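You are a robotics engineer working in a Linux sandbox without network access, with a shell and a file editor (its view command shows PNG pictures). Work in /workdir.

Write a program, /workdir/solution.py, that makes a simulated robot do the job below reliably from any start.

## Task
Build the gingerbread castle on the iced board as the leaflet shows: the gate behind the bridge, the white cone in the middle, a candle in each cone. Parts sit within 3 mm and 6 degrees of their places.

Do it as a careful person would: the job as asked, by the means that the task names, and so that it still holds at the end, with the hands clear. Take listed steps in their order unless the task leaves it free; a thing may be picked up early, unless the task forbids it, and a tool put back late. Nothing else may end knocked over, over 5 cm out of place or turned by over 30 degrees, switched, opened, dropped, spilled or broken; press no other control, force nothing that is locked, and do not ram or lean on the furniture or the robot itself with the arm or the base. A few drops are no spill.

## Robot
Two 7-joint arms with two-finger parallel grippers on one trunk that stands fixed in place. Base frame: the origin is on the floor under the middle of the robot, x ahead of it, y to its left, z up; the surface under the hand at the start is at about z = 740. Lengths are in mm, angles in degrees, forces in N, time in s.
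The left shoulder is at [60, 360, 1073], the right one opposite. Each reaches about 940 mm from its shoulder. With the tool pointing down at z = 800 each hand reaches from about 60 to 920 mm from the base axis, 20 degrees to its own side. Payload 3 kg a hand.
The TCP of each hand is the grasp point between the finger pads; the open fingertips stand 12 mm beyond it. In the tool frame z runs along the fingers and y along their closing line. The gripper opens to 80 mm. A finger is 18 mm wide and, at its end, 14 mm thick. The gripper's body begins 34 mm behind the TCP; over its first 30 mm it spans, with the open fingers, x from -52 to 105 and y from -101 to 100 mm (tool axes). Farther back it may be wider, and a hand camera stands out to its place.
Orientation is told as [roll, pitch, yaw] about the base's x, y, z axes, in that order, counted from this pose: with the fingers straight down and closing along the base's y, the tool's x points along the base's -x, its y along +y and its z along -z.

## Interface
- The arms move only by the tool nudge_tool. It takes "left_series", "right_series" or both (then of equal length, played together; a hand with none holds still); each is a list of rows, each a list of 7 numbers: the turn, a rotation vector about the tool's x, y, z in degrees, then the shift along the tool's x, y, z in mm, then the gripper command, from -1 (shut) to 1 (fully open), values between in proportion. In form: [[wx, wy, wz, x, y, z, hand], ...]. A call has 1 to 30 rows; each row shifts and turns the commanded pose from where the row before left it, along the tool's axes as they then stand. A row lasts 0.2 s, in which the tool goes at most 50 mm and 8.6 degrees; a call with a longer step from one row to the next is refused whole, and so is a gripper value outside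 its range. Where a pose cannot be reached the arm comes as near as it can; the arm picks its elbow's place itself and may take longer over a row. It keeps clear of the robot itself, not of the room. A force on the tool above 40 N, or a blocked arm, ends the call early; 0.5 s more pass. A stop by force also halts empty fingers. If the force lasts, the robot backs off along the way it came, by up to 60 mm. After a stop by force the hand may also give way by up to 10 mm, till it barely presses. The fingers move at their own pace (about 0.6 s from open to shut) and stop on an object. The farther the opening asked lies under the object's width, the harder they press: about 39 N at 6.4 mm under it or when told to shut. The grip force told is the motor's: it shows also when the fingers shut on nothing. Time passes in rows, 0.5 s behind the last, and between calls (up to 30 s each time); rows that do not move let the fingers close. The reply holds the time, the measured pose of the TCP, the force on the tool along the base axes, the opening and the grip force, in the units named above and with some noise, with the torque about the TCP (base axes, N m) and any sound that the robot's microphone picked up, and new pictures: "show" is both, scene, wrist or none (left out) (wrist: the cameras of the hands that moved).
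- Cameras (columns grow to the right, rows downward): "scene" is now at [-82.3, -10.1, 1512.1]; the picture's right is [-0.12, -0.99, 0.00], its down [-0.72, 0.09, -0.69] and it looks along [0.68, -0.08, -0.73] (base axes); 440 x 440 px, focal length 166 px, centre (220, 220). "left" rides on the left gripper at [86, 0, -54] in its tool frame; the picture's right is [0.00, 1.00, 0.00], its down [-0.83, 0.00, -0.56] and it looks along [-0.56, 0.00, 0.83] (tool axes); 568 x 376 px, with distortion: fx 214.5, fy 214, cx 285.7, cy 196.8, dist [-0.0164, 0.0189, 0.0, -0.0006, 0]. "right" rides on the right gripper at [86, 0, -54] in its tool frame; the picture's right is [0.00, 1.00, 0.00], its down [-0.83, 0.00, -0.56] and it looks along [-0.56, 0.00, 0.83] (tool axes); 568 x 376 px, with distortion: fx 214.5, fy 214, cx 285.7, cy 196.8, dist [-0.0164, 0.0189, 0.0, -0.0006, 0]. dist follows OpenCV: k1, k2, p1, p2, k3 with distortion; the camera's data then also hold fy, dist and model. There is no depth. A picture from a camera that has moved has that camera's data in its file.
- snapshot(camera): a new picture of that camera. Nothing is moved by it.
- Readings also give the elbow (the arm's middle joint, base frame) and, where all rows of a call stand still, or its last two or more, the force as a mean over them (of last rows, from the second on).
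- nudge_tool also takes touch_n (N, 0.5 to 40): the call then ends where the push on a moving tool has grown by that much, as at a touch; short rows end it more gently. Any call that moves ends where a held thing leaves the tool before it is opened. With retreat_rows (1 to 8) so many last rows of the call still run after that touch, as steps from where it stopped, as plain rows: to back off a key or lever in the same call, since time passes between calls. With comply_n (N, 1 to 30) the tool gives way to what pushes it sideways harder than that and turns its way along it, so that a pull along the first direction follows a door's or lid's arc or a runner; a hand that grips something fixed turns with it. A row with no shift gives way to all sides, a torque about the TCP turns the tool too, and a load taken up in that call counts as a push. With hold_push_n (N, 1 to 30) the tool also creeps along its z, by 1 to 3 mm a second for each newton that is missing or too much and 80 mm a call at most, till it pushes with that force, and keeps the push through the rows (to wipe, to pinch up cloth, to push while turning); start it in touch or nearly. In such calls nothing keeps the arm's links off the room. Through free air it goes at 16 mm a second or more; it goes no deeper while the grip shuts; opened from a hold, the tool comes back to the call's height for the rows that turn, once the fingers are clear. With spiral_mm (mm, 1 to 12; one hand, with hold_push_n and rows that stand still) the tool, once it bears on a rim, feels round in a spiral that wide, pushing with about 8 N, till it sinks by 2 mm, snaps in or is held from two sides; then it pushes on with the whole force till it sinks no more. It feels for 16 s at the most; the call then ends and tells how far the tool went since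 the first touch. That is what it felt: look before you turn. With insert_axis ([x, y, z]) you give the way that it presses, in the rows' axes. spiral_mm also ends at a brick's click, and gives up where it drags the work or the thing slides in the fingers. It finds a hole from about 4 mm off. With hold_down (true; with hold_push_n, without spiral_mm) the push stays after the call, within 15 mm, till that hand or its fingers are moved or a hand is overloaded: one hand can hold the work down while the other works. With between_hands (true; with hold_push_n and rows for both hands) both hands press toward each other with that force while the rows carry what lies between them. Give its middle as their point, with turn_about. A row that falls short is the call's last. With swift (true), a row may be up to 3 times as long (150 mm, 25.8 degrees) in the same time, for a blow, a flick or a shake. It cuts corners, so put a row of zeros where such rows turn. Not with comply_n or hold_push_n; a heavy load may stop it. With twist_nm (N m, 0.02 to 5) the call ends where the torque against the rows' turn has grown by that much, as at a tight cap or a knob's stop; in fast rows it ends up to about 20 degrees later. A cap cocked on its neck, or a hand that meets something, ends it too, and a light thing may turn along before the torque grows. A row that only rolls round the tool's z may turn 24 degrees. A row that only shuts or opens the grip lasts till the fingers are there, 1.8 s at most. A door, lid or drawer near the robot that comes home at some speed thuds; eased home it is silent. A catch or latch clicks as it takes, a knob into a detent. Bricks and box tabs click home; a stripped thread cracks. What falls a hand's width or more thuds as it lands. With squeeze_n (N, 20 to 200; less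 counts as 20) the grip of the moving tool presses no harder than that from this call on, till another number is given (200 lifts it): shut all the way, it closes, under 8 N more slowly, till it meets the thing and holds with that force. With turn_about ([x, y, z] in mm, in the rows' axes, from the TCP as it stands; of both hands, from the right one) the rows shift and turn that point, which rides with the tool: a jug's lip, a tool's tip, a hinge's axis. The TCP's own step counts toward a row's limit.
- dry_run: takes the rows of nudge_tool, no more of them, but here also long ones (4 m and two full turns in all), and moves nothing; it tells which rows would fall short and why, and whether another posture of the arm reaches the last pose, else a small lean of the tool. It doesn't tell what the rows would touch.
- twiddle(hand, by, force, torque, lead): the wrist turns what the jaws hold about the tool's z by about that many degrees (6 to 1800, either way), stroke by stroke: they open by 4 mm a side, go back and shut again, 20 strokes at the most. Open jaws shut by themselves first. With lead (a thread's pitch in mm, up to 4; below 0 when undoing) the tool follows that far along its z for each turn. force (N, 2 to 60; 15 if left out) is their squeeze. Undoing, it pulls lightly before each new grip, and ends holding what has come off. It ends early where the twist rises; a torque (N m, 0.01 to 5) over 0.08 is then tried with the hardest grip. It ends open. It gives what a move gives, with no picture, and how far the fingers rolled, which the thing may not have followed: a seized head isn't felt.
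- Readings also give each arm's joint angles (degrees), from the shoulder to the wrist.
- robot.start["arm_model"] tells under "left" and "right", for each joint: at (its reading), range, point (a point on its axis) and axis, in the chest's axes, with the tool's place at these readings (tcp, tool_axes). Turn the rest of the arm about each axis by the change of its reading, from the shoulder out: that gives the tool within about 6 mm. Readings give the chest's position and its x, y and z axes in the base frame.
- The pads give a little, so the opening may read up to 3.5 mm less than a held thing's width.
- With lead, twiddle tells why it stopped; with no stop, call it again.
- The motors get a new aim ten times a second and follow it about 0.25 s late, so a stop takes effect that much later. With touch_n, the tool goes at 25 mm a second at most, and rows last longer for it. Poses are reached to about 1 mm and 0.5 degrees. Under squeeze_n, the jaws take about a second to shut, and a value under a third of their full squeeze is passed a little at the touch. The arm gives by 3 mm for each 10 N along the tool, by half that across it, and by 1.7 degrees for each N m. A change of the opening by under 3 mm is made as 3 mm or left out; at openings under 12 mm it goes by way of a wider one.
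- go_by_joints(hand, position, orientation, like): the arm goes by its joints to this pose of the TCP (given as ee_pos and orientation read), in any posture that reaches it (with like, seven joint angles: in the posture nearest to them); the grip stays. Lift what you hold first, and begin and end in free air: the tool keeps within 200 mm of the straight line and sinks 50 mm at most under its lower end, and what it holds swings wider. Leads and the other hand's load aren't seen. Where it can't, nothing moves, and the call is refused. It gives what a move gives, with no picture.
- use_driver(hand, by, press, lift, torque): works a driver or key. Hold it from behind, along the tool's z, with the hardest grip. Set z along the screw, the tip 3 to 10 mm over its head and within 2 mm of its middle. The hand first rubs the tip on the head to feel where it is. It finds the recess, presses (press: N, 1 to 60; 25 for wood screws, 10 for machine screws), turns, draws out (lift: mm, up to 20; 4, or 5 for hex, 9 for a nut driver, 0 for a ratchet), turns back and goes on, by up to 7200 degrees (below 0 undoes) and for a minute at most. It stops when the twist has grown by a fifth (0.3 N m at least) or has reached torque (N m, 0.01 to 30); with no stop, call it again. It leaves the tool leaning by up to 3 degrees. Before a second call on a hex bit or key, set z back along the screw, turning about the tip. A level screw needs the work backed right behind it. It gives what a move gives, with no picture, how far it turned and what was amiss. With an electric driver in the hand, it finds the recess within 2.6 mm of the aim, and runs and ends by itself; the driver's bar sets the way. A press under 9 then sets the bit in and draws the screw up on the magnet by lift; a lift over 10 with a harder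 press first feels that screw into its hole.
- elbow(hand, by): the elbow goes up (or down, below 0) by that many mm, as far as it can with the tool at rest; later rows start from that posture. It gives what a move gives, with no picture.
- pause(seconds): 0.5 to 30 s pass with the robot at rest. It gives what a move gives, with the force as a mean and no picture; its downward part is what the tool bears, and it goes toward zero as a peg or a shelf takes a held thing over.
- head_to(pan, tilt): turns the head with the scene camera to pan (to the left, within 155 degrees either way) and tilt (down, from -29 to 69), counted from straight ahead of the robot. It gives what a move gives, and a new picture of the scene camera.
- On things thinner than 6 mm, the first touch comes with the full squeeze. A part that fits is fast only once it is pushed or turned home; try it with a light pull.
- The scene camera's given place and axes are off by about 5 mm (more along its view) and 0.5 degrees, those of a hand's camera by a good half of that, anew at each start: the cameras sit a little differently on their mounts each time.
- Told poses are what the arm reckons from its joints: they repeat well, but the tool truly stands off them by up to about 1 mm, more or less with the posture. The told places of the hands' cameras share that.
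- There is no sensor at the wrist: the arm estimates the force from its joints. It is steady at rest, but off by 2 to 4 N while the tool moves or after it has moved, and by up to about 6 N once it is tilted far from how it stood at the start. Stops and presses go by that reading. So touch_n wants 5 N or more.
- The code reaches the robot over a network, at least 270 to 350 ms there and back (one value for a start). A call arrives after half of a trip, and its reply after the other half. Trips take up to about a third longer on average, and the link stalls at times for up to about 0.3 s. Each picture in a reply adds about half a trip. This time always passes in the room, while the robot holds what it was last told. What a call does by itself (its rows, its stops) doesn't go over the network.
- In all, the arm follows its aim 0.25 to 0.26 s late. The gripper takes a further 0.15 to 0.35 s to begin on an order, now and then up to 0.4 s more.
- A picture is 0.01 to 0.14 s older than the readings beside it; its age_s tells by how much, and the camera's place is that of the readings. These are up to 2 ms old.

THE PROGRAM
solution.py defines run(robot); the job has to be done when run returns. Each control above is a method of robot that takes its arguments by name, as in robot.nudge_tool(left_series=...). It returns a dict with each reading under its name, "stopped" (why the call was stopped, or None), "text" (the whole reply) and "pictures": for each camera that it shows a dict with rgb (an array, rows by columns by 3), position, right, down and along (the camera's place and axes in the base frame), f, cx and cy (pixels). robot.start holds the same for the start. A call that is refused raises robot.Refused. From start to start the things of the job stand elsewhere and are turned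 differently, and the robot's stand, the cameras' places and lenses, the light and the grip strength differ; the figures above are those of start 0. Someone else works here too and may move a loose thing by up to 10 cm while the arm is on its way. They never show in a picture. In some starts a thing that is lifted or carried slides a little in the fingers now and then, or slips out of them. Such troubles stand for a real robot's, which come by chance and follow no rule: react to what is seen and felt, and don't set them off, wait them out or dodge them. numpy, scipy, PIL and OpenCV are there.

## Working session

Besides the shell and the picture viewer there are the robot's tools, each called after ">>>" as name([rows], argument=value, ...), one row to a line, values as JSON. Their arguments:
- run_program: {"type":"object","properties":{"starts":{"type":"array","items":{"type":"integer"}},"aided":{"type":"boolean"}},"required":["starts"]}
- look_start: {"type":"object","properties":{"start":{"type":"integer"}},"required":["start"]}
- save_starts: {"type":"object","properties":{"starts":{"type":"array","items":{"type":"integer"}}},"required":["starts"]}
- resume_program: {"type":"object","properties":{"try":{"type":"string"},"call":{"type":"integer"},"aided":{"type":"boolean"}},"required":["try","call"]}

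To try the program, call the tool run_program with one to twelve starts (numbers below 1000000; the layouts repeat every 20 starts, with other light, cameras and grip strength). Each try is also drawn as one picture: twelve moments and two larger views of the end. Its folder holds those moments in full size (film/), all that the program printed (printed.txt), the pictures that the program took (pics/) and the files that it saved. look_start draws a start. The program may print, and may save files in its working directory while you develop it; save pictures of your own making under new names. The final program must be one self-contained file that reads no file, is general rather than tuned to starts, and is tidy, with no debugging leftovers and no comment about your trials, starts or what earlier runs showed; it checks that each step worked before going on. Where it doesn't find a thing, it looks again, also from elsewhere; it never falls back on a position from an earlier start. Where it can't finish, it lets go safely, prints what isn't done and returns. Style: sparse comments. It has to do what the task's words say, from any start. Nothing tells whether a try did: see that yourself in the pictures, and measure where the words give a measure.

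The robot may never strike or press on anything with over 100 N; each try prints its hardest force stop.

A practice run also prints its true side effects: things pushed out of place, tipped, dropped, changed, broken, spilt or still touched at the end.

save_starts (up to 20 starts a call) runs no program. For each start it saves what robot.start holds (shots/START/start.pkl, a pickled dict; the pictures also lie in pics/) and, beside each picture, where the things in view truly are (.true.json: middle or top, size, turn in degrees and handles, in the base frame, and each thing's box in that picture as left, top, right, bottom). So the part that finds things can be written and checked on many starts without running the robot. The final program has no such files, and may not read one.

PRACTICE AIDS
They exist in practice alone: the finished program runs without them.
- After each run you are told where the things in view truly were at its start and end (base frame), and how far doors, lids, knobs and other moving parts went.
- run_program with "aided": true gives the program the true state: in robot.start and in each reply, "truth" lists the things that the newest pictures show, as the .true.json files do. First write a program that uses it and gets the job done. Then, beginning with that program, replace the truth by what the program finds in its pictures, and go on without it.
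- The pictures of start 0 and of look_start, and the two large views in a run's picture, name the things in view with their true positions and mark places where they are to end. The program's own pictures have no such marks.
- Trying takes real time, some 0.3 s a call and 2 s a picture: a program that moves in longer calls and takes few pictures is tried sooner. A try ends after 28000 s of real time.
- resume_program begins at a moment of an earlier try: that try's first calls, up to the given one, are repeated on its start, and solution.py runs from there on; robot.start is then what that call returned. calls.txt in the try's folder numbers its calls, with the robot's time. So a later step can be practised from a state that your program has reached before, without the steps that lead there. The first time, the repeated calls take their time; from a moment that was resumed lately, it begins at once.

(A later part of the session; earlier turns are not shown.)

```bash
cd /workdir && cat src/10_base.py src/20_shapes.py src/30_view.py
```

```text
"""Builds the gingerbread castle, guided by the hand cameras. Lengths in mm, angles in degrees."""
import collections
import contextlib
import dataclasses
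import functools
import itertools

import cv2
import numpy as np
from scipy import ndimage
from scipy.spatial.transform import Rotation

TABLE = 740.0
TRAY = TABLE + 4
ICING = TABLE + 18
CRUISE = TABLE + 250
LYING = 60.0
UP = np.array([0.0, 0.0, 1.0])
TOOL_DOWN = np.diag([-1.0, 1.0, -1.0, 1.0])
LENS = np.array([86.0, 0.0, -54.0])
LENS_AXIS = np.array([-0.56, 0.0, 0.83])
SIDE = {"left": 1, "right": -1}


class Trouble(Exception):
    """A step did not work; it may be tried again after a new look."""


# ---------------------------------------------------------------- frames

def frame(at=(0, 0, 0), yaw=0.0, pitch=0.0, roll=0.0):
    T = np.eye(4)
    T[:3, :3] = Rotation.from_euler("xyz", [roll, pitch, yaw], degrees=True).as_matrix()
    T[:3, 3] = at
    return T


def twist(v):
    """The frame of a shift v[:3] and a rotation vector v[3:]."""
    T = np.eye(4)
    T[:3, :3] = cv2.Rodrigues(np.radians(np.asarray(v[3:], float)))[0]
    T[:3, 3] = v[:3]
    return T


def untwist(T):
    return np.r_[T[:3, 3], Rotation.from_matrix(T[:3, :3]).as_rotvec(degrees=True)]


def inverse(T):
    out = np.eye(4)
    out[:3, :3] = T[:3, :3].T
    out[:3, 3] = -T[:3, :3].T @ T[:3, 3]
    return out


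def apply(T, points):
    return np.asarray(points, float) @ T[:3, :3].T + T[:3, 3]


def shifted(T, by):
    out = T.copy()
    out[:3, 3] += by
    return out


def at_height(T, z):
    return shifted(T, UP * (z - T[2, 3]))


def unit(v):
    return v / (np.linalg.norm(v, axis=-1, keepdims=True) + 1e-12)


def wrap(angle):
    return (angle + 180) % 360 - 180


def heading(v):
    return np.degrees(np.arctan2(v[1], v[0]))


def angle_between(a, b):
    return np.degrees(np.arccos(np.clip(np.dot(unit(a), unit(b)), -1, 1)))


def tilt(T):
    return angle_between(T[:3, 2], UP)


def upright(T, z):
    return frame((*T[:2, 3], z), heading(T[:3, 0]))


def tool_pose(at, yaw=0.0, pitch=0.0):
    return frame(at, yaw, pitch) @ TOOL_DOWN


def camera_pose(target, distance, yaw, pitch):
    """The tool pose from which the hand camera looks at target."""
    T = tool_pose(target, yaw, pitch)
    return shifted(T, -T[:3, :3] @ (LENS + LENS_AXIS * distance))


# ---------------------------------------------------------------- shapes

def oblong(w, d, cut=0.0):
    x, y = w / 2, d / 2
    corner = [(x, y - cut), (x - cut, y)] if cut else [(x, y)]
    half = corner + [(-a, b) for a, b in corner[::-1]]
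    return np.array(half + [(-a, -b) for a, b in half])


def circle(r, n=28):
    a = np.arange(n) * 2 * np.pi / n
    return r * np.c_[np.cos(a), np.sin(a)]


def along(a, b, step):
    n = max(1, int(round(np.linalg.norm(b - a) / step)))
    return a + ((np.arange(n) + 0.5) / n)[:, None] * (b - a)


class Solid:
    """A convex body through a stack of (height, outline) rings."""

    def __init__(self, colour, rings, at=(0, 0, 0), step=3.0):
        self.colour = colour
        V = np.array([np.c_[o, np.full(len(o), z)] for z, o in rings]) + at
        side = unit(np.cross(np.roll(V, -1, 1)[:-1] - V[:-1], V[1:] - V[:-1]))
        cap = np.broadcast_to(UP, V[:1].shape)
        faces = np.concatenate([-cap, side, cap])
        self.corners = V.reshape(-1, 3)
        self.normals = np.unique(faces.reshape(-1, 3).round(5), axis=0)
        self.offsets = (self.corners @ self.normals.T).max(0)
        self.middle = self.corners.mean(0)
        self.radius = np.linalg.norm(self.corners - self.middle, axis=1).max()
        edges = []
        for k, i in np.ndindex(V.shape[:2]):
            ends = [(V[k, (i + 1) % V.shape[1]], faces[k, i])]
            if k + 1 < len(V):
                ends.append((V[k + 1, i], side[k, i - 1]))
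            for end, other in ends:
                if np.linalg.norm(end - V[k, i]) > 1.4:
                    edges += [(p, unit(end - V[k, i]), faces[k + 1, i], other)
                              for p in along(V[k, i], end, step)]
        self.edges = np.array(edges)
        self.girth = -2 * self.distance(self.middle)
        box = np.random.default_rng(0).uniform(self.corners.min(0), self.corners.max(0), (400, 3))
        self.inner = box[self.distance(box) < -self.girth / 6][:100]

    def distance(self, points):
        return (points @ self.normals.T - self.offsets).max(-1)

    def hides(self, eye, points, grow):
        ray = points - eye
        length = np.linalg.norm(ray, axis=1)
        to = self.middle - eye
        hidden = to @ to - (ray @ to / length) ** 2 < (self.radius + 2) ** 2
        if not hidden.any():
            return hidden
        rate = ray[hidden] @ self.normals.T
        t = (self.offsets + grow - self.normals @ eye) / np.where(abs(rate) < 1e-9, 1e-9, rate)
        enter = np.where(rate < 0, t, 0).max(1)
        leave = np.where(rate >= 0, t, 9).min(1)
        hidden[hidden] = (enter < leave) & (enter < 1 - 3 / length[hidden])
        return hidden


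def block(colour, w, d, z0, z1, at=(0, 0, 0), step=3.0):
    return Solid(colour, [(z0, oblong(w, d)), (z1, oblong(w, d))], at, step)


def turned(colour, profile, n=28, step=2.0):
    return Solid(colour, [(z, circle(r, n)) for z, r in profile], step=step)


class Shape:
    """Solids with their foot at the origin, and outlines painted on upward faces."""

    def __init__(self, solids, painted=()):
        self.solids = solids
        self.edges = np.vstack([s.edges for s in solids] + [e for _, e in painted])
        self.corners = np.vstack([s.corners for s in solids] or [self.edges[:, 0]])
        self.probes = np.vstack([self.edges[:, 0]] + [s.middle for s in solids])
        self.height = self.corners[:, 2].max()
        self.middle = (self.corners.min(0) + self.corners.max(0)) / 2
        self.radius = np.linalg.norm(self.corners - self.middle, axis=1).max()
        self.colours = np.array([s.colour for s in solids for _ in s.edges] + [c for c, e in painted for _ in e])
        self.painted = np.arange(len(self.edges)) >= sum(len(s.edges) for s in solids)

    def distance(self, pose, points):
        local = apply(inverse(pose), points)
        return np.min([s.distance(local) for s in self.solids], axis=0)

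    def hides(self, pose, eye, points, grow):
        back = inverse(pose)
        eye, points = apply(back, eye), apply(back, points)
        hidden = np.zeros(len(points), bool)
        if (unit(points - eye) @ (self.middle - eye) > 0).any():
            for solid in self.solids:
                hidden |= solid.hides(eye, points, grow)
        return hidden


def rim(w, d, at, radius, side):
    """The border of a patch with round corners, for the icing inside it (side 1) or round it (side -1)."""
    arcs = np.radians(np.arange(0, 360, 90)[:, None] + np.linspace(0, 90, 4))
    centres = oblong(w - 2 * radius, d - 2 * radius)
    points = (centres[:, None] + radius * np.stack([np.cos(arcs), np.sin(arcs)], -1)).reshape(-1, 2)
    points = np.c_[points, np.zeros(len(points))] + at
    edges = [(p, unit(b - a), UP, side * np.cross(unit(b - a), UP))
             for a, b in zip(points, np.roll(points, -1, 0)) if np.linalg.norm(b - a) > 2
             for p in along(a, b, 3 if side < 0 else 8)]
    return "icing", np.array(edges)


def pad_shape(opening):
    """The borders of the dark finger pads in the tool frame."""
    edges = []
    for s in (1, -1):
        for a, b, face, out in (((9, 9.5, -3), (9, 9.5, 8), (1, 0, 0), (0, 1, 0)),
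                                ((9, 1, 9.7), (9, 8, 9.7), (1, 0, 0), (0, 0, 1))):
            a, b = (np.array([a, b]) + (0, opening / 2, 0)) * (1, s, 1)
            edges += [(p, unit(b - a), face, np.multiply(out, (1, s, 1))) for p in along(a, b, 0.7)]
    return Shape([], [("pad", np.array(edges))])


def tower_shape(w, h):
    body = Solid("crust", [(z, oblong(w - less, w - less, 1)) for z, less in ((0, 1.2), (0.9, 0), (h - 1.3, 0), (h, 2.6))])
    return Shape([body, turned("white", [(h, 10.5), (h + 6, 10.5), (h + 8, 8.4)])])


def panel_shape(colour, half, foot, top, centres):
    """A panel with arches of that colour painted on both faces."""
    solids = [block("crust", 99, 5.8, 0, 57.8, step=2)]
    solids += [block("crust", 9.8, 5.8, 57.8, 65.8, (x, 0, 0), 2) for x in (-33, -11, 11, 33)]
    arch = np.vstack([[(half, foot)], circle(half, 12)[:7] + (0, top - half), [(-half, foot)]])
    edges = []
    for x, side in itertools.product(centres, (1, -1)):
        points = np.insert(arch + (x, 0), 1, 2.9 * side, axis=1)
        edges += [(p, unit(b - a), (0, side, 0), np.cross((0, -1, 0), unit(a - b)))
                  for a, b in zip(points, points[1:]) for p in along(a, b, 1.5)]
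    return Shape(solids, [(colour, np.array(edges))])


def cone_shape(band):
    return Shape([turned("wafer", [(12.7, 15.3), (49.2, 6.9)]), turned(band, [(0, 16.1), (12.7, 16.1)])])


@functools.lru_cache(None)
def hand_shape(opening, whole=True):
    """The hand in the tool frame: the whole of it, or the part that its camera sees."""
    solids = [block("", 38, 202, -100, -36, step=7)]
    if whole:
        solids += [block("", 64, 64, -200, -95, step=9), block("", 26, 42, -83, -43, (-40, 0, 0), 5),
                   Solid("", [(-85, oblong(4, 28) + (93, 0)), (-66, oblong(38, 28) + (93, 0)),
                              (-48, oblong(4, 28) + (92, 0))], step=5),
                   Solid("", [(-100, oblong(4, 14) + (30, 0)), (-89, oblong(30, 14) + (38, 0)),
                              (-70, oblong(4, 14) + (82, 0))], step=6)]
    for s in (1, -1):
        def section(w, inner, outer):
            return oblong(w, outer - inner) + (0, s * (opening + inner + outer) / 2)
        solids += [Solid("", [(-9, section(18, 0, 14)), (9.5, section(18, 0, 12))]),
                   Solid("", [(-24, section(20, 14, 26)), (-8, section(18, 7, 14))]),
                   Solid("", [(-36, section(21, 11, 27)), (-23, section(20, 13, 26))])]
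    return Shape(solids)


# The castle's frame lies on the icing over the middle pocket; the bridge is on its -y side.
SPAN = 62.0
POCKET_DEPTH = 6.0
BRIDGE_AT = np.array([0.0, -91.0, 0.0])
CORNERS = [np.array([x * SPAN, y * SPAN, 0]) for x, y in ((-1, -1), (1, -1), (1, 1), (-1, 1))]
POCKETS = [(37.7, 37.7, c) for c in CORNERS] + [(49.7, 49.7, np.zeros(3)), (32, 46, BRIDGE_AT)]
MOATS = [(75.6, 21, np.array([x, -95.3, 0])) for x in (-54.4, 54.4)]
BOARD_MIDDLE = np.array([0.0, -21.9, 0.0])
BOARD = Shape([block("", 199.6, 235.4, -POCKET_DEPTH, 0, BOARD_MIDDLE, 6)],
              [rim(199.6, 235.4, BOARD_MIDDLE, 8, 1)]
              + [rim(*p, 1, -1) for p in POCKETS] + [rim(*m, 6, -1) for m in MOATS])
TRAY_SIZE = np.array([322.0, 270.0])
RIMS = Shape([block("", 6, 270, 0, 13, (x, 0, 0), 8) for x in (-158, 158)]
             + [block("", 322, 6, 0, 13, (0, y, 0), 8) for y in (-132, 132)])
SHAPES = {
    "keep": tower_shape(48, 105),
    "tower": tower_shape(35.9, 85),
    "wall": panel_shape("window", 6.5, 20, 42.5, (-20, 20)),
    "gate": panel_shape("dark", 12.6, 8, 41, (0,)),
    "pink cone": cone_shape("pink"),
    "white cone": cone_shape("white"),
    "bridge": Shape([Solid("dark", [(0, oblong(29.8, 44)), (11, oblong(29.8, 44)), (16.1, oblong(28.2, 41.5))], step=2)]),
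    "candle": Shape([turned("blue", [(0, 2.95), (53.2, 2.95), (56, 2)], 12, 1.5)]),
}


# ---------------------------------------------------------------- pictures

GREEN = np.array([-0.29, -0.51])
NEUTRAL = (np.zeros(2), 135.0)


def chroma(rgb):
    level = np.log(rgb + 10)
    return level[..., 0] - level[..., 1], level[..., 2] - level[..., 1]


def ramp(x, none, full):
    return np.clip((x - none) / (full - none), 0, 1)


def colours(rgb, balance):
    """How far each pixel has each of the colours, from 0 to 1."""
    cast, level = balance
    red, blue = chroma(rgb)
    red, blue, light = red - cast[0], blue - cast[1], rgb.mean(-1) / level
    tint = np.hypot(red, blue)
    green = ramp(red, -0.06, -0.18) * ramp(blue, -0.1, -0.3)
    return {
        "green": green,
        "icing": green * ramp(light, 0.35, 0.6),
        "blue": ramp(blue - red, 0.15, 0.4) * ramp(red, 0.05, -0.1),
        "crust": ramp(red, 0.25, 0.36) * ramp(blue, -0.1, -0.22) * ramp(light, 1.35, 1.1),
        "wafer": ramp(blue, -0.12, -0.42) * ramp(red, -0.05, 0.08) * ramp(red, 0.42, 0.32),
        "pink": ramp(red + blue, 0.25, 0.45) * ramp(blue, -0.05, 0.05),
        "cocoa": ramp(light, 0.75, 0.55) * ramp(red, 0.06, 0.15) * ramp(blue, -0.22, -0.13) * ramp(blue, 0.14, 0.06),
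        "dark": ramp(light, 0.8, 0.5) * ramp(red, -0.12, 0.04),
        "white": ramp(tint, 0.2, 0.1) * ramp(light, 0.7, 1.0),
        "window": ramp(blue, -0.55, -0.7) * ramp(red, 0.0, 0.1),
        "pad": ramp(light, 0.95, 0.6) * ramp(tint, 0.3, 0.2),
    }


def lookup(image, pixels):
    """Interpolated values of an image at pixels; zero outside it."""
    flat = pixels.reshape(-1, 2).astype(np.float32)
    rows = np.zeros((-(-max(len(flat), 1) // 512) * 512, 2), np.float32)
    rows[:len(flat)] = flat
    values = cv2.remap(image, rows.reshape(-1, 512, 2), None, cv2.INTER_LINEAR)
    return values.reshape(len(rows), -1)[:len(flat)].reshape(pixels.shape[:-1] + image.shape[2:])


class View:
    """A picture, the pose of its camera and the hand that shows in it."""

    def __init__(self, picture, pose, balance=NEUTRAL, tool=None, opening=None):
        self.rgb = np.asarray(picture["rgb"], np.float32)
        self.light = (self.rgb / 255) ** 2.2
        self.size = np.array(self.rgb.shape[1::-1])
        self.focal = np.array([picture["f"], picture.get("fy", picture["f"])])
        self.centre = np.array([picture["cx"], picture["cy"]]) - 0.5
        self.dist = np.asarray(picture.get("dist", np.zeros(5)), float)
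        self.pose, self.tool, self.opening = pose, tool, opening
        self.hand = [] if tool is None else [(hand_shape(round(opening), False), tool)]
        self.set_balance(balance)

    def set_balance(self, balance):
        self.balance = balance
        self.maps = {k: np.float32(m) for k, m in colours(cv2.GaussianBlur(self.rgb, (0, 0), 0.6), balance).items()}

    def filled(self, colour):
        """How far each pixel looks like the inside of a body with that outline colour."""
        own = np.maximum(self.maps["cocoa" if colour == "dark" else colour], self.maps["window"] * (colour == "crust"))
        return ramp(own, 0.55, 0.8) if colour == "wafer" else ramp(own, 0.15, 0.5)

    @property
    def eye(self):
        return self.pose[:3, 3]

    def project(self, points):
        """Pixels of world points; those out of the lens's field land far outside the picture."""
        P = (points - self.eye) @ self.pose[:3, :3]
        depth = np.maximum(P[..., 2], 1e-3)
        x, y = np.clip(P[..., 0] / depth, -2, 2), np.clip(P[..., 1] / depth, -2, 2)
        k1, k2, p1, p2, k3 = self.dist
        r = x * x + y * y
        gain = 1 + r * (k1 + r * (k2 + r * k3))
        u = x * gain + 2 * p1 * x * y + p2 * (r + 2 * x * x)
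        v = y * gain + 2 * p2 * x * y + p1 * (r + 2 * y * y)
        return np.stack([u, v], -1) * self.focal + self.centre

    def on_level(self, pixels, z):
        """Where the rays of these pixels meet the height z."""
        flat = (np.asarray(pixels, float) - self.centre) / self.focal
        flat = cv2.undistortPoints(flat[:, None], np.eye(3), self.dist)[:, 0]
        ray = np.c_[flat, np.ones(len(flat))] @ self.pose[:3, :3].T
        return self.eye + ray * ((z - self.eye[2]) / np.minimum(ray[:, 2], -1e-3))[:, None]

    def inside(self, pixels, margin=0):
        return ((pixels >= margin) & (pixels <= self.size - 1 - margin)).all(-1)

    def blind(self, others):
        """The pixels that the hand and these shapes cover."""
        mask = np.zeros(self.rgb.shape[:2], np.uint8)
        for shape, pose in [*self.hand, *others]:
            for solid in shape.solids:
                points = apply(pose, solid.edges[:, 0])
                points = points[(points - self.eye) @ self.pose[:3, 2] > 5]
                if len(points):
                    cv2.fillConvexPoly(mask, cv2.convexHull(np.int32(self.project(points).round())), 1)
        return cv2.dilate(mask, np.ones((3, 3), np.uint8))

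    def warmth(self, others):
        """Two maps: how far each pixel that is not covered has the table's warm colour, and which those are."""
        open_ = 1 - self.blind(others)
        red, blue = np.moveaxis(self.rgb[..., ::2] * np.exp(-self.balance[0]), -1, 0)
        return np.float32(np.dstack([ramp(red - blue, 15, 50) * open_, open_]))

    def sees(self, points, others=(), margin=2):
        seen = self.inside(self.project(points), margin)
        for shape, pose in others:
            seen[seen] = ~shape.hides(pose, self.eye, points[seen], 1.0)
        return seen


def told_pose(picture):
    pose = np.eye(4)
    pose[:3, :3] = Rotation.from_matrix(np.c_[picture["right"], picture["down"], picture["along"]]).as_matrix()
    pose[:3, 3] = picture["position"]
    return pose
```

```bash
cd /workdir && cat src/40_fit.py src/45_find.py src/50_arm.py
```

```text
# ---------------------------------------------------------------- fitting shapes to pictures

def outline(view, shape, pose, others):
    """The points of the shape's outline that show in the view, their outward normals and colours."""
    eye = apply(inverse(pose), view.eye)
    at, tangent, first, second = shape.edges.transpose(1, 0, 2)
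    facing = [(unit(eye - at) * n).sum(1) for n in (first, second)]
    index = np.flatnonzero(np.where(shape.painted, facing[0] > 0.25, facing[0] * facing[1] < 0) & (shape.colours != ""))
    out = unit(np.cross(tangent[index], at[index] - eye))
    away = np.where(shape.painted[index, None], second[index], first[index] + second[index])
    out *= np.sign((out * away).sum(1))[:, None]
    points, colour = apply(pose, at[index]), shape.colours[index]
    pixel = np.linalg.norm(points - view.eye, axis=1, keepdims=True) / view.focal[0]
    beside = points + 1.5 * pixel * (out @ pose[:3, :3].T)
    keep = view.sees(points, others, 4) & view.sees(beside, others, 4)
    keep &= ~shape.hides(pose, view.eye, points, -0.3)
    for other, place in [(shape, pose), *others]:
        back = inverse(place)
        for solid in other.solids:
            same = keep & (colour == solid.colour)
            if same.any():
                far = apply(back, 4 * beside[same] - 3 * view.eye)
                keep[same] = ~solid.hides(apply(back, view.eye), far, 0)
    points, index = points[keep], index[keep]
    pixels = view.project(points)
    step = view.project(points + tangent[index] @ pose[:3, :3].T * 0.1) - pixels
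    normals = unit(step[:, ::-1] * (1, -1))
    normals *= np.sign((normals * (view.project(beside[keep]) - pixels)).sum(1))[:, None]
    return points, normals, colour[keep], np.clip(np.linalg.norm(step, axis=1) * 15, 0.05, 1)


def find_edges(view, pixels, normals, colour, reach):
    """Signed distances in pixels to where each point's colour ends, and how clear that edge is."""
    n = int(reach * 2)
    steps = np.arange(-n - 4, n + 5) / 2
    track = pixels[:, None] + normals[:, None] * steps[:, None]
    light, own = lookup(view.light, track), np.zeros(track.shape[:2])
    for c in set(colour):
        own[colour == c] = lookup(view.maps[c], track[colour == c])
    slope = sum(np.linalg.norm(d, axis=2) for d in (light[:, 4:] - light[:, :-4], light[:, 3:-1] - light[:, 1:-3]))
    before, here, after = slope[:, 1:-3], slope[:, 2:-2], slope[:, 3:-1]
    ends = np.clip(np.maximum(own[:, :-8], own[:, 1:-7]) - np.minimum(own[:, 8:], own[:, 7:-1]), 0, 1)
    contrast = here / np.sqrt(light[:, 4:-4].mean(2) + 0.005)
    clear = ends * ramp(contrast, 0.08, 0.55) * (here >= before) * (here > after)
    clear *= view.inside(track[:, :-8], 1) & view.inside(track[:, 8:], 1)
    rows, best = np.arange(len(pixels)), (clear * (1 - 0.6 * (steps[4:-4] / (reach + 1)) ** 2)).argmax(1)
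    a, b, c = before[rows, best], here[rows, best], after[rows, best]
    return steps[4:-4][best] + np.clip((c - a) / (4 * (2 * b - a - c) + 1e-6), -0.3, 0.3), clear[rows, best]


def motion_rates(points, gradient, about):
    """How an edge moves in the picture with each part of a twist in the frame about."""
    local = gradient @ about[:3, :3]
    return np.c_[local, np.radians(np.cross(apply(inverse(about), points), local))]


def measure(view, shape, pose, others, reach):
    """For the outline's points: pixels per mm of shift, gap to the edge, its weight, the outline's share."""
    points, normals, colour, share = outline(view, shape, pose, others)
    pixels = view.project(points)
    gap, clear = find_edges(view, pixels, normals, colour, reach)
    gradient = np.stack([((view.project(points + e) - pixels) * normals).sum(1) * 10 for e in np.eye(3) / 10], 1)
    return points, gradient, gap, clear * share, share


class Fit:
    """The motion that lays the outlines of bodies, pairs of shape and pose, on the edges in the views.

    sigma tells how far they may be off, along and round the axes of about (or of the first body).
    With lens_sigma, a twist common to the views' cameras is found too, also from the finger pads.
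    """

    def __init__(self, views, bodies, sigma, others, reaches, about=None, lens_sigma=None):
        about = bodies[0][1] if about is None else about
        prior = np.diag(1 / np.square([*sigma, *(lens_sigma or [1e-3] * 6)]))
        cameras, x, moved = [v.pose for v in views], np.zeros(12), bodies
        for reach in reaches:
            rows = []
            for view in views:
                for k, body in enumerate(moved):
                    around = [*view.hand, *others, *moved[:k], *moved[k + 1:]]
                    points, gradient, *rest = measure(view, *body, around, reach)
                    rows.append((np.c_[motion_rates(points, gradient, about @ twist(x[:6])),
                                       -motion_rates(points, gradient, view.pose)], *rest))
                if lens_sigma and reach < reaches[0]:
                    points, gradient, *rest = measure(view, pad_shape(view.opening), view.tool, [], 1.5 * reach)
                    rows.append((np.c_[np.zeros((len(points), 6)), -motion_rates(points, gradient, view.pose)], *rest))
            rates, gaps, weights, shares = map(np.concatenate, zip(*rows))
            step = np.zeros(12)
            for scale in np.geomspace(reach, max(0.4, reach / 6), 6):
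                w = weights / (1 + ((gaps - rates @ step) / scale) ** 2) ** 2
                grip = rates.T @ (rates * w[:, None]) + prior
                step = np.linalg.solve(grip, rates.T @ (w * gaps) - prior @ x)
            x += step
            moved = [(shape, about @ twist(x[:6]) @ inverse(about) @ pose) for shape, pose in bodies]
            if lens_sigma:
                for view, camera in zip(views, cameras):
                    view.pose = camera @ twist(x[6:])
        near = np.exp(-(gaps - rates @ step) ** 2 / 1.5) * np.minimum(shares, 2.5 * weights)
        self.pose, self.shift, self.lens = moved[0][1], x[:6], twist(x[6:])
        self.doubt = np.sqrt(np.diag(np.linalg.inv(grip)))[:6]
        self.extent, self.support = shares.sum(), near.sum()
        self.share = self.support / (self.extent + 3)
        self.plain = self.share > 0.36 and self.support > 25


# ---------------------------------------------------------------- finding things

class Thing:
    def __init__(self, kind, pose):
        self.kind, self.pose, self.place = kind, pose, None

    @property
    def shape(self):
        return SHAPES[self.kind]

    @property
    def body(self):
        return self.shape, self.pose

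    @property
    def middle(self):
        return apply(self.pose, self.shape.middle)

    @property
    def top(self):
        return apply(self.pose, self.shape.corners)[:, 2].max()

    @property
    def foot(self):
        return apply(self.pose, self.shape.corners)[:, 2].min()

    @property
    def lying(self):
        return tilt(self.pose) > LYING

    @property
    def level(self):
        """An upright frame on the thing; if it lies, in its middle and with x along it."""
        return frame(self.middle, heading(self.pose[:3, 2])) if self.lying else self.pose


def end_for_end(kind, pose):
    return pose @ frame(UP * SHAPES[kind].solids[0].corners[:, 2].max(), roll=180)


def grid(centre, half, step):
    ticks = np.arange(-half, half + 1e-6, step)
    return np.stack([*np.meshgrid(centre[0] + ticks, centre[1] + ticks, indexing="ij"), np.zeros((len(ticks),) * 2)], -1)


def correlate(image, kernel):
    return cv2.filter2D(np.float32(image), -1, np.float32(kernel), borderType=cv2.BORDER_CONSTANT)


def spot_board(view, centre, half, others=()):
    """The board's rough pose and how well (up to 1) the icing's colours agree with it."""
    points, step = grid(centre, half, 4) + UP * ICING, 4
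    pixels = view.project(points)
    seen = view.inside(pixels) * (1 - lookup(np.float32(view.blind(others)), pixels))
    green, blue = (seen * (2 * lookup(view.maps[c], pixels) - 1) for c in ("green", "blue"))
    best = (None, -1)
    for yaw in range(0, 360, 4):
        local = apply(frame(BOARD_MIDDLE, -yaw), grid((0, 0), 168, step))

        def within(patches, more=0):
            return np.any([(abs(local - at)[..., :2] < (w / 2 + more, d / 2 + more)).all(-1) for w, d, at in patches], 0)
        moat, plate = within(MOATS), [(200, 236, BOARD_MIDDLE)]
        icing = within(plate) & ~within(POCKETS) & ~moat
        bare = within(plate, 12) & ~icing
        score = 0.4 * correlate(green, icing / icing.sum() - bare / bare.sum()) + 0.2 * correlate(blue, moat / moat.sum())
        at = np.unravel_index(score.argmax(), score.shape)
        if score[at] > best[1]:
            best = frame(points[at], yaw) @ frame(-BOARD_MIDDLE), score[at]
    return best


def spot_tray(views, centre, others):
    """The pose of the grey tray nearest to centre, and how well (up to 1) it stands out from the warm table."""
    points = grid(centre, 270, 3) + UP * (TABLE + 7)
    warmth, seen = np.sum([lookup(v.warmth(others), v.project(points)) for v in views], 0).transpose(2, 0, 1)
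    warmth = (2 * warmth - seen) / (seen + 0.1)
    best = (None, -1)
    for yaw in np.arange(-90, 90, 1.5):
        out = (abs(apply(frame(yaw=-yaw), grid((0, 0), 228, 3))[..., :2]) - TRAY_SIZE / 2).max(-1)
        band = np.sign(out) * (abs(out) < 12)
        score = correlate(warmth, band / abs(band).sum())
        at = np.unravel_index(score.argmax(), score.shape)
        if score[at] > best[1]:
            best = frame((*points[at][:2], TABLE), yaw), score[at]
    return best


def find_border(views, origin, yaws, ahead, across):
    """The frame on the middle of a straight stretch, 420 long, where the table's warm colour ends.

    It is sought ahead of origin in the directions yaws; where none shows, it is taken to be as near as can be.
    """
    mesh = np.stack(np.broadcast_arrays(np.arange(*ahead, 3.0)[:, None], np.arange(*across, 10.0), 0), -1)
    maps = [v.warmth([]) for v in views]
    best = frame((*origin[:2], TABLE), np.mean(yaws)) @ frame(mesh[0].mean(0)), 0.12
    for yaw in yaws:
        axes = frame((*origin[:2], TABLE), yaw)
        warmth, seen = np.moveaxis([lookup(m, v.project(apply(axes, mesh))) for m, v in zip(maps, views)], -1, 0)
        seen = (seen[:, :-4] > 0.9) & (seen[:, 4:] > 0.9)
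        drop, count = (ndimage.uniform_filter1d(1.0 * a.sum(0), 42, mode="constant")
                       for a in ((warmth[:, :-4] - warmth[:, 4:]) * seen, seen))
        clear = drop / (count + 0.7)
        i, j = np.unravel_index(clear.argmax(), clear.shape)
        if clear[i, j] > best[1]:
            best = axes @ frame(mesh[i + 2, j]), clear[i, j]
    return best[0]


class Room:
    """What the hands keep off: the door along the table's left edge, its handle, and the leaflet."""
    OUTLINE = np.vstack([hand_shape(80).edges[::4, 0], hand_shape(80).corners, np.c_[circle(70, 12), np.full(12, -200)]])

    def __init__(self, views, centre):
        self.edge = find_border(views, centre, [90], (460, 800), (-420, 0))[1, 3]
        self.handle = centre[0] - 60
        self.leaflet = inverse(find_border(views, centre, range(-16, 17, 2), (140, 420), (-330, 330)))

    def home(self, side):
        return np.array([335, min(370 * side, self.edge - 150), 1050])

    def gap(self, tool):
        points = apply(tool, self.OUTLINE)
        door = self.edge + np.where(points[:, 0] < self.handle, -18, 30) - points[:, 1]
        x, y, z = apply(self.leaflet, points).T
        return min(door.min(), np.maximum(0.58 * z - x, abs(y) - 235).min())


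def shading(views, pose, normal, spots, beside, others):
    """How much brighter a face is at spots than beside them, and the weight of that evidence."""
    total = weight = 0.0
    spots, beside = apply(pose, spots), apply(pose, beside)
    for view in views:
        ray = view.eye - spots.mean(0)
        size = ray @ pose[:3, :3] @ normal * view.focal[0] / (ray @ ray)
        seen = view.sees(spots, [*view.hand, *others]) & view.sees(beside, [*view.hand, *others])
        if size > 0.1 and seen.any():
            a, b = (lookup(view.rgb, view.project(p[seen])).mean() + 5 for p in (spots, beside))
            weight += size * seen.mean()
            total += size * seen.mean() * (a - b) / (a + b)
    return total, weight


def presence(views, shape, pose, others):
    """The share of a shape's area in the views that has its colour, and that area in pixels."""
    solid, total, area = shape.solids[0], 0.0, 0.0
    points = apply(pose, solid.inner)
    for view in views:
        seen = view.sees(points, others, 8)
        for hand, tool in view.hand:
            seen[seen] = ~hand.hides(tool, view.eye, points[seen], 3.0)
        size = solid.radius * solid.girth * (view.focal[0] / np.linalg.norm(points.mean(0) - view.eye)) ** 2 / len(points)
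        total += size * lookup(view.filled(solid.colour), view.project(points[seen])).sum()
        area += size * seen.sum()
    return total / (area + 1e-6), area


def face_points(xs, y, zs):
    return np.array([(x, y, z) for x in xs for z in zs], float)


def identify(views, kind, pose, others):
    """What the marks on a thing say: its kind, its pose with the grooves to +x and +y, and if that is sure."""
    if kind == "tower":
        spots, beside = face_points((-2, 2), 18, range(44, 59, 2)), face_points((-12, 12), 18, range(44, 59, 2))
        bright = np.array([shading(views, pose @ frame(yaw=90 * k), (0, 1, 0), spots, beside, others)[0] for k in range(4)])
        bright = bright[2:] - bright[:2]
        if bright[0] < 0:
            pose = pose @ frame(yaw=180)
        if bright[0] * bright[1] > 0:
            pose = pose @ frame(yaw=90)
        return kind, pose, abs(bright).min() > 0.03
    if kind in ("wall", "gate"):
        spots, beside = face_points((-4, 4), 3, range(20, 37, 2)), face_points((-21, 21), 3, range(24, 41, 2))
        faces = [shading(views, pose @ frame(yaw=yaw), (0, 1, 0), beside, beside * (1.65, 1, 1), others) for yaw in (0, 180)]
        arch = [shading(views, pose @ frame(yaw=yaw), (0, 1, 0), spots, beside * (1.65, 1, 1), others) for yaw in (0, 180)]
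        (windows, weight), (arch, _) = np.sum(faces, 0), np.sum(arch, 0)
        return "wall" if windows + arch > 0 else "gate", pose, abs(windows + arch) > 0.03
    if "cone" in kind:
        band, pink = apply(pose, np.c_[circle(16.2), np.full(28, 6)]), []
        for view in views:
            seen = view.sees(band, [*view.hand, *others])
            seen &= ((view.eye - band) * unit(band - band.mean(0))).sum(1) > 0.3 * np.linalg.norm(view.eye - band[0])
            pink += list(lookup(view.maps["pink"], view.project(band[seen])))
        return "pink cone" if np.sum(pink) > 0.2 * len(pink) else "white cone", pose, len(pink) > 4
    if kind == "candle" and tilt(pose) > LYING:
        def wick(end):
            spots, up = face_points((0,), 0, (58, 59, 60, 61)), end[2, :3]
            sides = [shading(views, end, up, spots, spots + s * np.cross(up, UP), others)[0] for s in (3, -3)]
            return max(min(sides), -max(sides))
        return kind, max((pose, end_for_end(kind, pose)), key=wick), True
    return kind, pose, True


class Search:
    """Looks for shapes in the space that all views show in the shape's colour, over the board and beside it."""
    STEP = 2.0

    def __init__(self, views, centre, board):
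        self.views, self.ground = views, grid(centre, 220, self.STEP)
        x, y, _ = abs(apply(inverse(board), self.ground) - BOARD_MIDDLE).transpose(2, 0, 1)
        self.ground[..., 2] = np.where((x < 100) & (y < 118), ICING, TRAY)
        self.pixels = {}

    def evidence(self, colour, others):
        maps = []
        for view in self.views:
            own = cv2.erode(cv2.dilate(view.filled(colour), np.ones((7, 7), np.uint8)), np.ones((5, 5), np.uint8))
            if colour == "crust":
                trim = np.max([view.maps[c] for c in ("white", "dark", "wafer")], 0)
                trim *= cv2.morphologyEx(own, cv2.MORPH_CLOSE, np.ones((29, 29), np.uint8))
                own = np.maximum(own, cv2.dilate(trim, np.ones((3, 3), np.uint8)))
            open_ = 1 - np.float32(view.blind(others))
            maps.append(np.dstack([(1 - own) * open_, open_]))

        @functools.lru_cache(None)
        def level(z):
            if z not in self.pixels:
                self.pixels[z] = [np.float32(view.project(self.ground + UP * z)) for view in self.views]
            values = np.array([lookup(m, p) for m, p in zip(maps, self.pixels[z])])
            against, count = values[..., 0], values[..., 1].sum(0)
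            return (1 - against.max(0) - against.sum(0) / (count + 1e-3)) * np.minimum(count, 2) / 2
        return level

    def candidates(self, solids, rests, others):
        """Poses of a group of solids, best first; rests are its possible poses over the origin."""
        levels = [self.evidence(solid.colour, others) for solid in solids]
        middle = solids[0].middle
        radius = max(np.linalg.norm(solid.corners - middle, axis=1).max() for solid in solids)
        around = grid((0, 0), 2 * np.ceil(radius / 2) + 8, self.STEP)
        rests = [shifted(rest, -apply(rest, middle) * (1, 1, 0)) for rest in rests]
        scores = []
        for rest in rests:
            slices = []
            for solid, level in zip(solids, levels):
                heights = apply(rest, solid.corners)[:, 2]
                for z in np.unique(np.round(np.linspace(heights.min(), heights.max(), 9)[1::2] / 2) * 2):
                    distance = solid.distance(apply(inverse(rest), around + UP * z))
                    core, halo = distance < -0.5, (distance > 2.5) & (distance < 7)
                    if core.any():
                        slices.append(correlate(level(z), core / core.sum() - 0.5 * halo / halo.sum()))
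            scores.append(np.mean(slices, 0))
        best, which = np.max(scores, 0), np.argmax(scores, 0)
        peaks = np.argwhere((best == ndimage.maximum_filter(best, 9)) & (best > 0.3))
        for at in sorted(map(tuple, peaks), key=lambda at: -best[at])[:12]:
            yield shifted(rests[which[at]], self.ground[at])


# ---------------------------------------------------------------- arms

class Arm:
    SQUEEZE = 20
    STRAIN = 100

    def __init__(self, robot, name):
        self.robot, self.name, self.side = robot, name, SIDE[name]
        self.shoulder = np.array([60.0, 360.0 * self.side, 1073.0])
        self.room = self.load = self.hold = None
        self.note(robot.start)
        self.asked = self.opening
        self.mount = inverse(self.tool) @ told_pose(robot.start["pictures"][name])
        self.balance = NEUTRAL

    def note(self, reply):
        roll, pitch, yaw = reply[self.name + "_orientation"]
        self.tool = frame(reply[self.name + "_ee_pos"], yaw, pitch, roll) @ TOOL_DOWN
        self.opening = reply[self.name + "_opening"]
        self.joints = np.array(reply[self.name + "_joint angles"])
        if self.load:
            self.load.pose = self.tool @ self.hold

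    @property
    def home(self):
        return tool_pose(self.room.home(self.side))

    @property
    def parked(self):
        return np.linalg.norm((self.tool - self.home)[:3, 3]) < 10

    def bearing(self, point):
        return heading(point - self.shoulder)

    def angles(self, pose):
        """Roll, pitch and yaw of a tool pose, and the yaw's offset from the middle of the wrist's range."""
        roll, pitch, yaw = Rotation.from_matrix((pose @ TOOL_DOWN)[:3, :3]).as_euler("xyz", degrees=True)
        middle = self.bearing(pose[:3, 3]) - 45 * self.side
        return roll, pitch, middle + wrap(yaw - middle), wrap(yaw - middle)

    def stretch(self, pose):
        axis = pose[:3, 2]
        flange = pose[:3, 3] - 207 * axis - self.shoulder
        return np.linalg.norm(flange - 88 * unit(flange - axis * (flange @ axis)))

    def effort(self, pose):
        """How awkward a tool pose is, also when raised; infinite if out of reach or too near the room or other arm."""
        stretch = max(self.stretch(pose), self.stretch(at_height(pose, CRUISE)))
        lean = 180 - tilt(pose)
        if stretch > 722 or self.stretch(pose) < 240 or lean > 58:
            return np.inf
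        turn, gap = abs(self.angles(pose)[3]), self.room.gap(pose)
        wrist = pose[:3, 3] - 207 * pose[:3, 2]
        if turn > 152 or gap < 8 or np.linalg.norm((wrist - self.room.home(-self.side))[:2]) < 125:
            return np.inf
        reach = max(0, stretch - 680) / 5 + self.STRAIN * (stretch > 703)
        return 1.5 * (lean / 10) ** 2 + reach + (turn / 100) ** 4 + max(0, 30 - gap) / 8

    def between(self, start, goal, pace, turn=8.0):
        """Poses on the way from start to goal; at a brisk pace they ease in and out."""
        a, b = (np.r_[p[:3, 3], self.angles(p)[:3]] for p in (start, goal))
        n = int(np.ceil(max(np.linalg.norm((b - a)[:3]) / pace, np.abs(b - a)[3:].sum() / turn, 1e-3)))
        steps = np.r_[0.4, np.ones(n), 0.4] if 10 < pace < 100 else np.ones(n)
        return [frame(x[:3], x[5], x[4], x[3]) @ TOOL_DOWN for x in a + np.outer(np.cumsum(steps) / steps.sum(), b - a)]

    def rows(self, path, *paces):
        poses = [self.tool]
        for goal in path:
            poses += self.between(poses[-1], goal, *paces)
        steps = [untwist(inverse(a) @ b).tolist() for a, b in zip(poses, poses[1:])]
        return [[*step[3:], *step[:3], self.grip] for step in steps]

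    @property
    def grip(self):
        return float(np.clip(self.asked / 40 - 1, -1, 1))

    def send(self, rows, **options):
        try:
            reply = self.robot.nudge_tool(**{self.name + "_series": rows}, squeeze_n=self.SQUEEZE, **options)
        except self.robot.Refused as refusal:
            raise Trouble(f"a move was refused: {refusal}")
        self.note(reply)
        if self.load and self.opening < 2.5:
            raise Trouble(f"the {self.load.kind} has slipped out of the hand")
        return reply

    def straighten(self):
        """Takes back the sideways swing that the elbow gathers as the hand turns; the hand stays."""
        swing = self.joints[2] + 6 * self.side
        if abs(swing) > 12:
            roll, pitch, yaw, _ = self.angles(self.tool)
            like = self.joints + swing * np.array([1.0, 0, -1.1, 0, 0, 0, 0])
            with contextlib.suppress(self.robot.Refused):
                self.note(self.robot.go_by_joints(hand=self.name, position=self.tool[:3, 3].tolist(),
                                                  orientation=[roll, pitch, wrap(yaw)], like=like.tolist()))

    def can_follow(self, path):
        rows = self.rows(path, 400, 100)
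        try:
            return "every row is in reach" in self.robot.dry_run(**{self.name + "_series": rows})["text"]
        except self.robot.Refused:
            return False

    def move(self, *path, pace=45):
        rows = self.rows(path, pace)
        for i in range(0, len(rows), 30):
            stopped = self.send(rows[i:i + 30])["stopped"]
            if stopped:
                raise Trouble(f"the {self.name} arm was stopped: {stopped}")
        miss = untwist(inverse(self.tool) @ path[-1])
        if np.linalg.norm(miss[:3]) > 8 or np.linalg.norm(miss[3:]) > 3:
            raise Trouble(f"the {self.name} arm fell short")

    def feel(self, *path, pace=2, force=6):
        """Moves slowly and tells whether a touch ended the move."""
        rows = self.rows(path, pace, 2)
        return any(self.send(rows[i:i + 30], touch_n=force)["stopped"] for i in range(0, len(rows), 30))

    def reach(self, *path):
        """Moves slowly and tells whether it got there. It tries twice, as the force reading can feign a touch."""
        return any(not self.feel(*way, pace=5, force=8) or np.linalg.norm((self.tool - way[-1])[:3, 3]) < 2.5
                   for way in (path, path[-1:]))

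    def set_opening(self, opening):
        self.asked = opening
        self.send([[0, 0, 0, 0, 0, 0, self.grip]])

    def look(self):
        picture = self.send([[0, 0, 0, 0, 0, 0, self.grip]], show="wrist")["pictures"][self.name]
        return View(picture, self.tool @ self.mount, self.balance, self.tool, self.opening)
```

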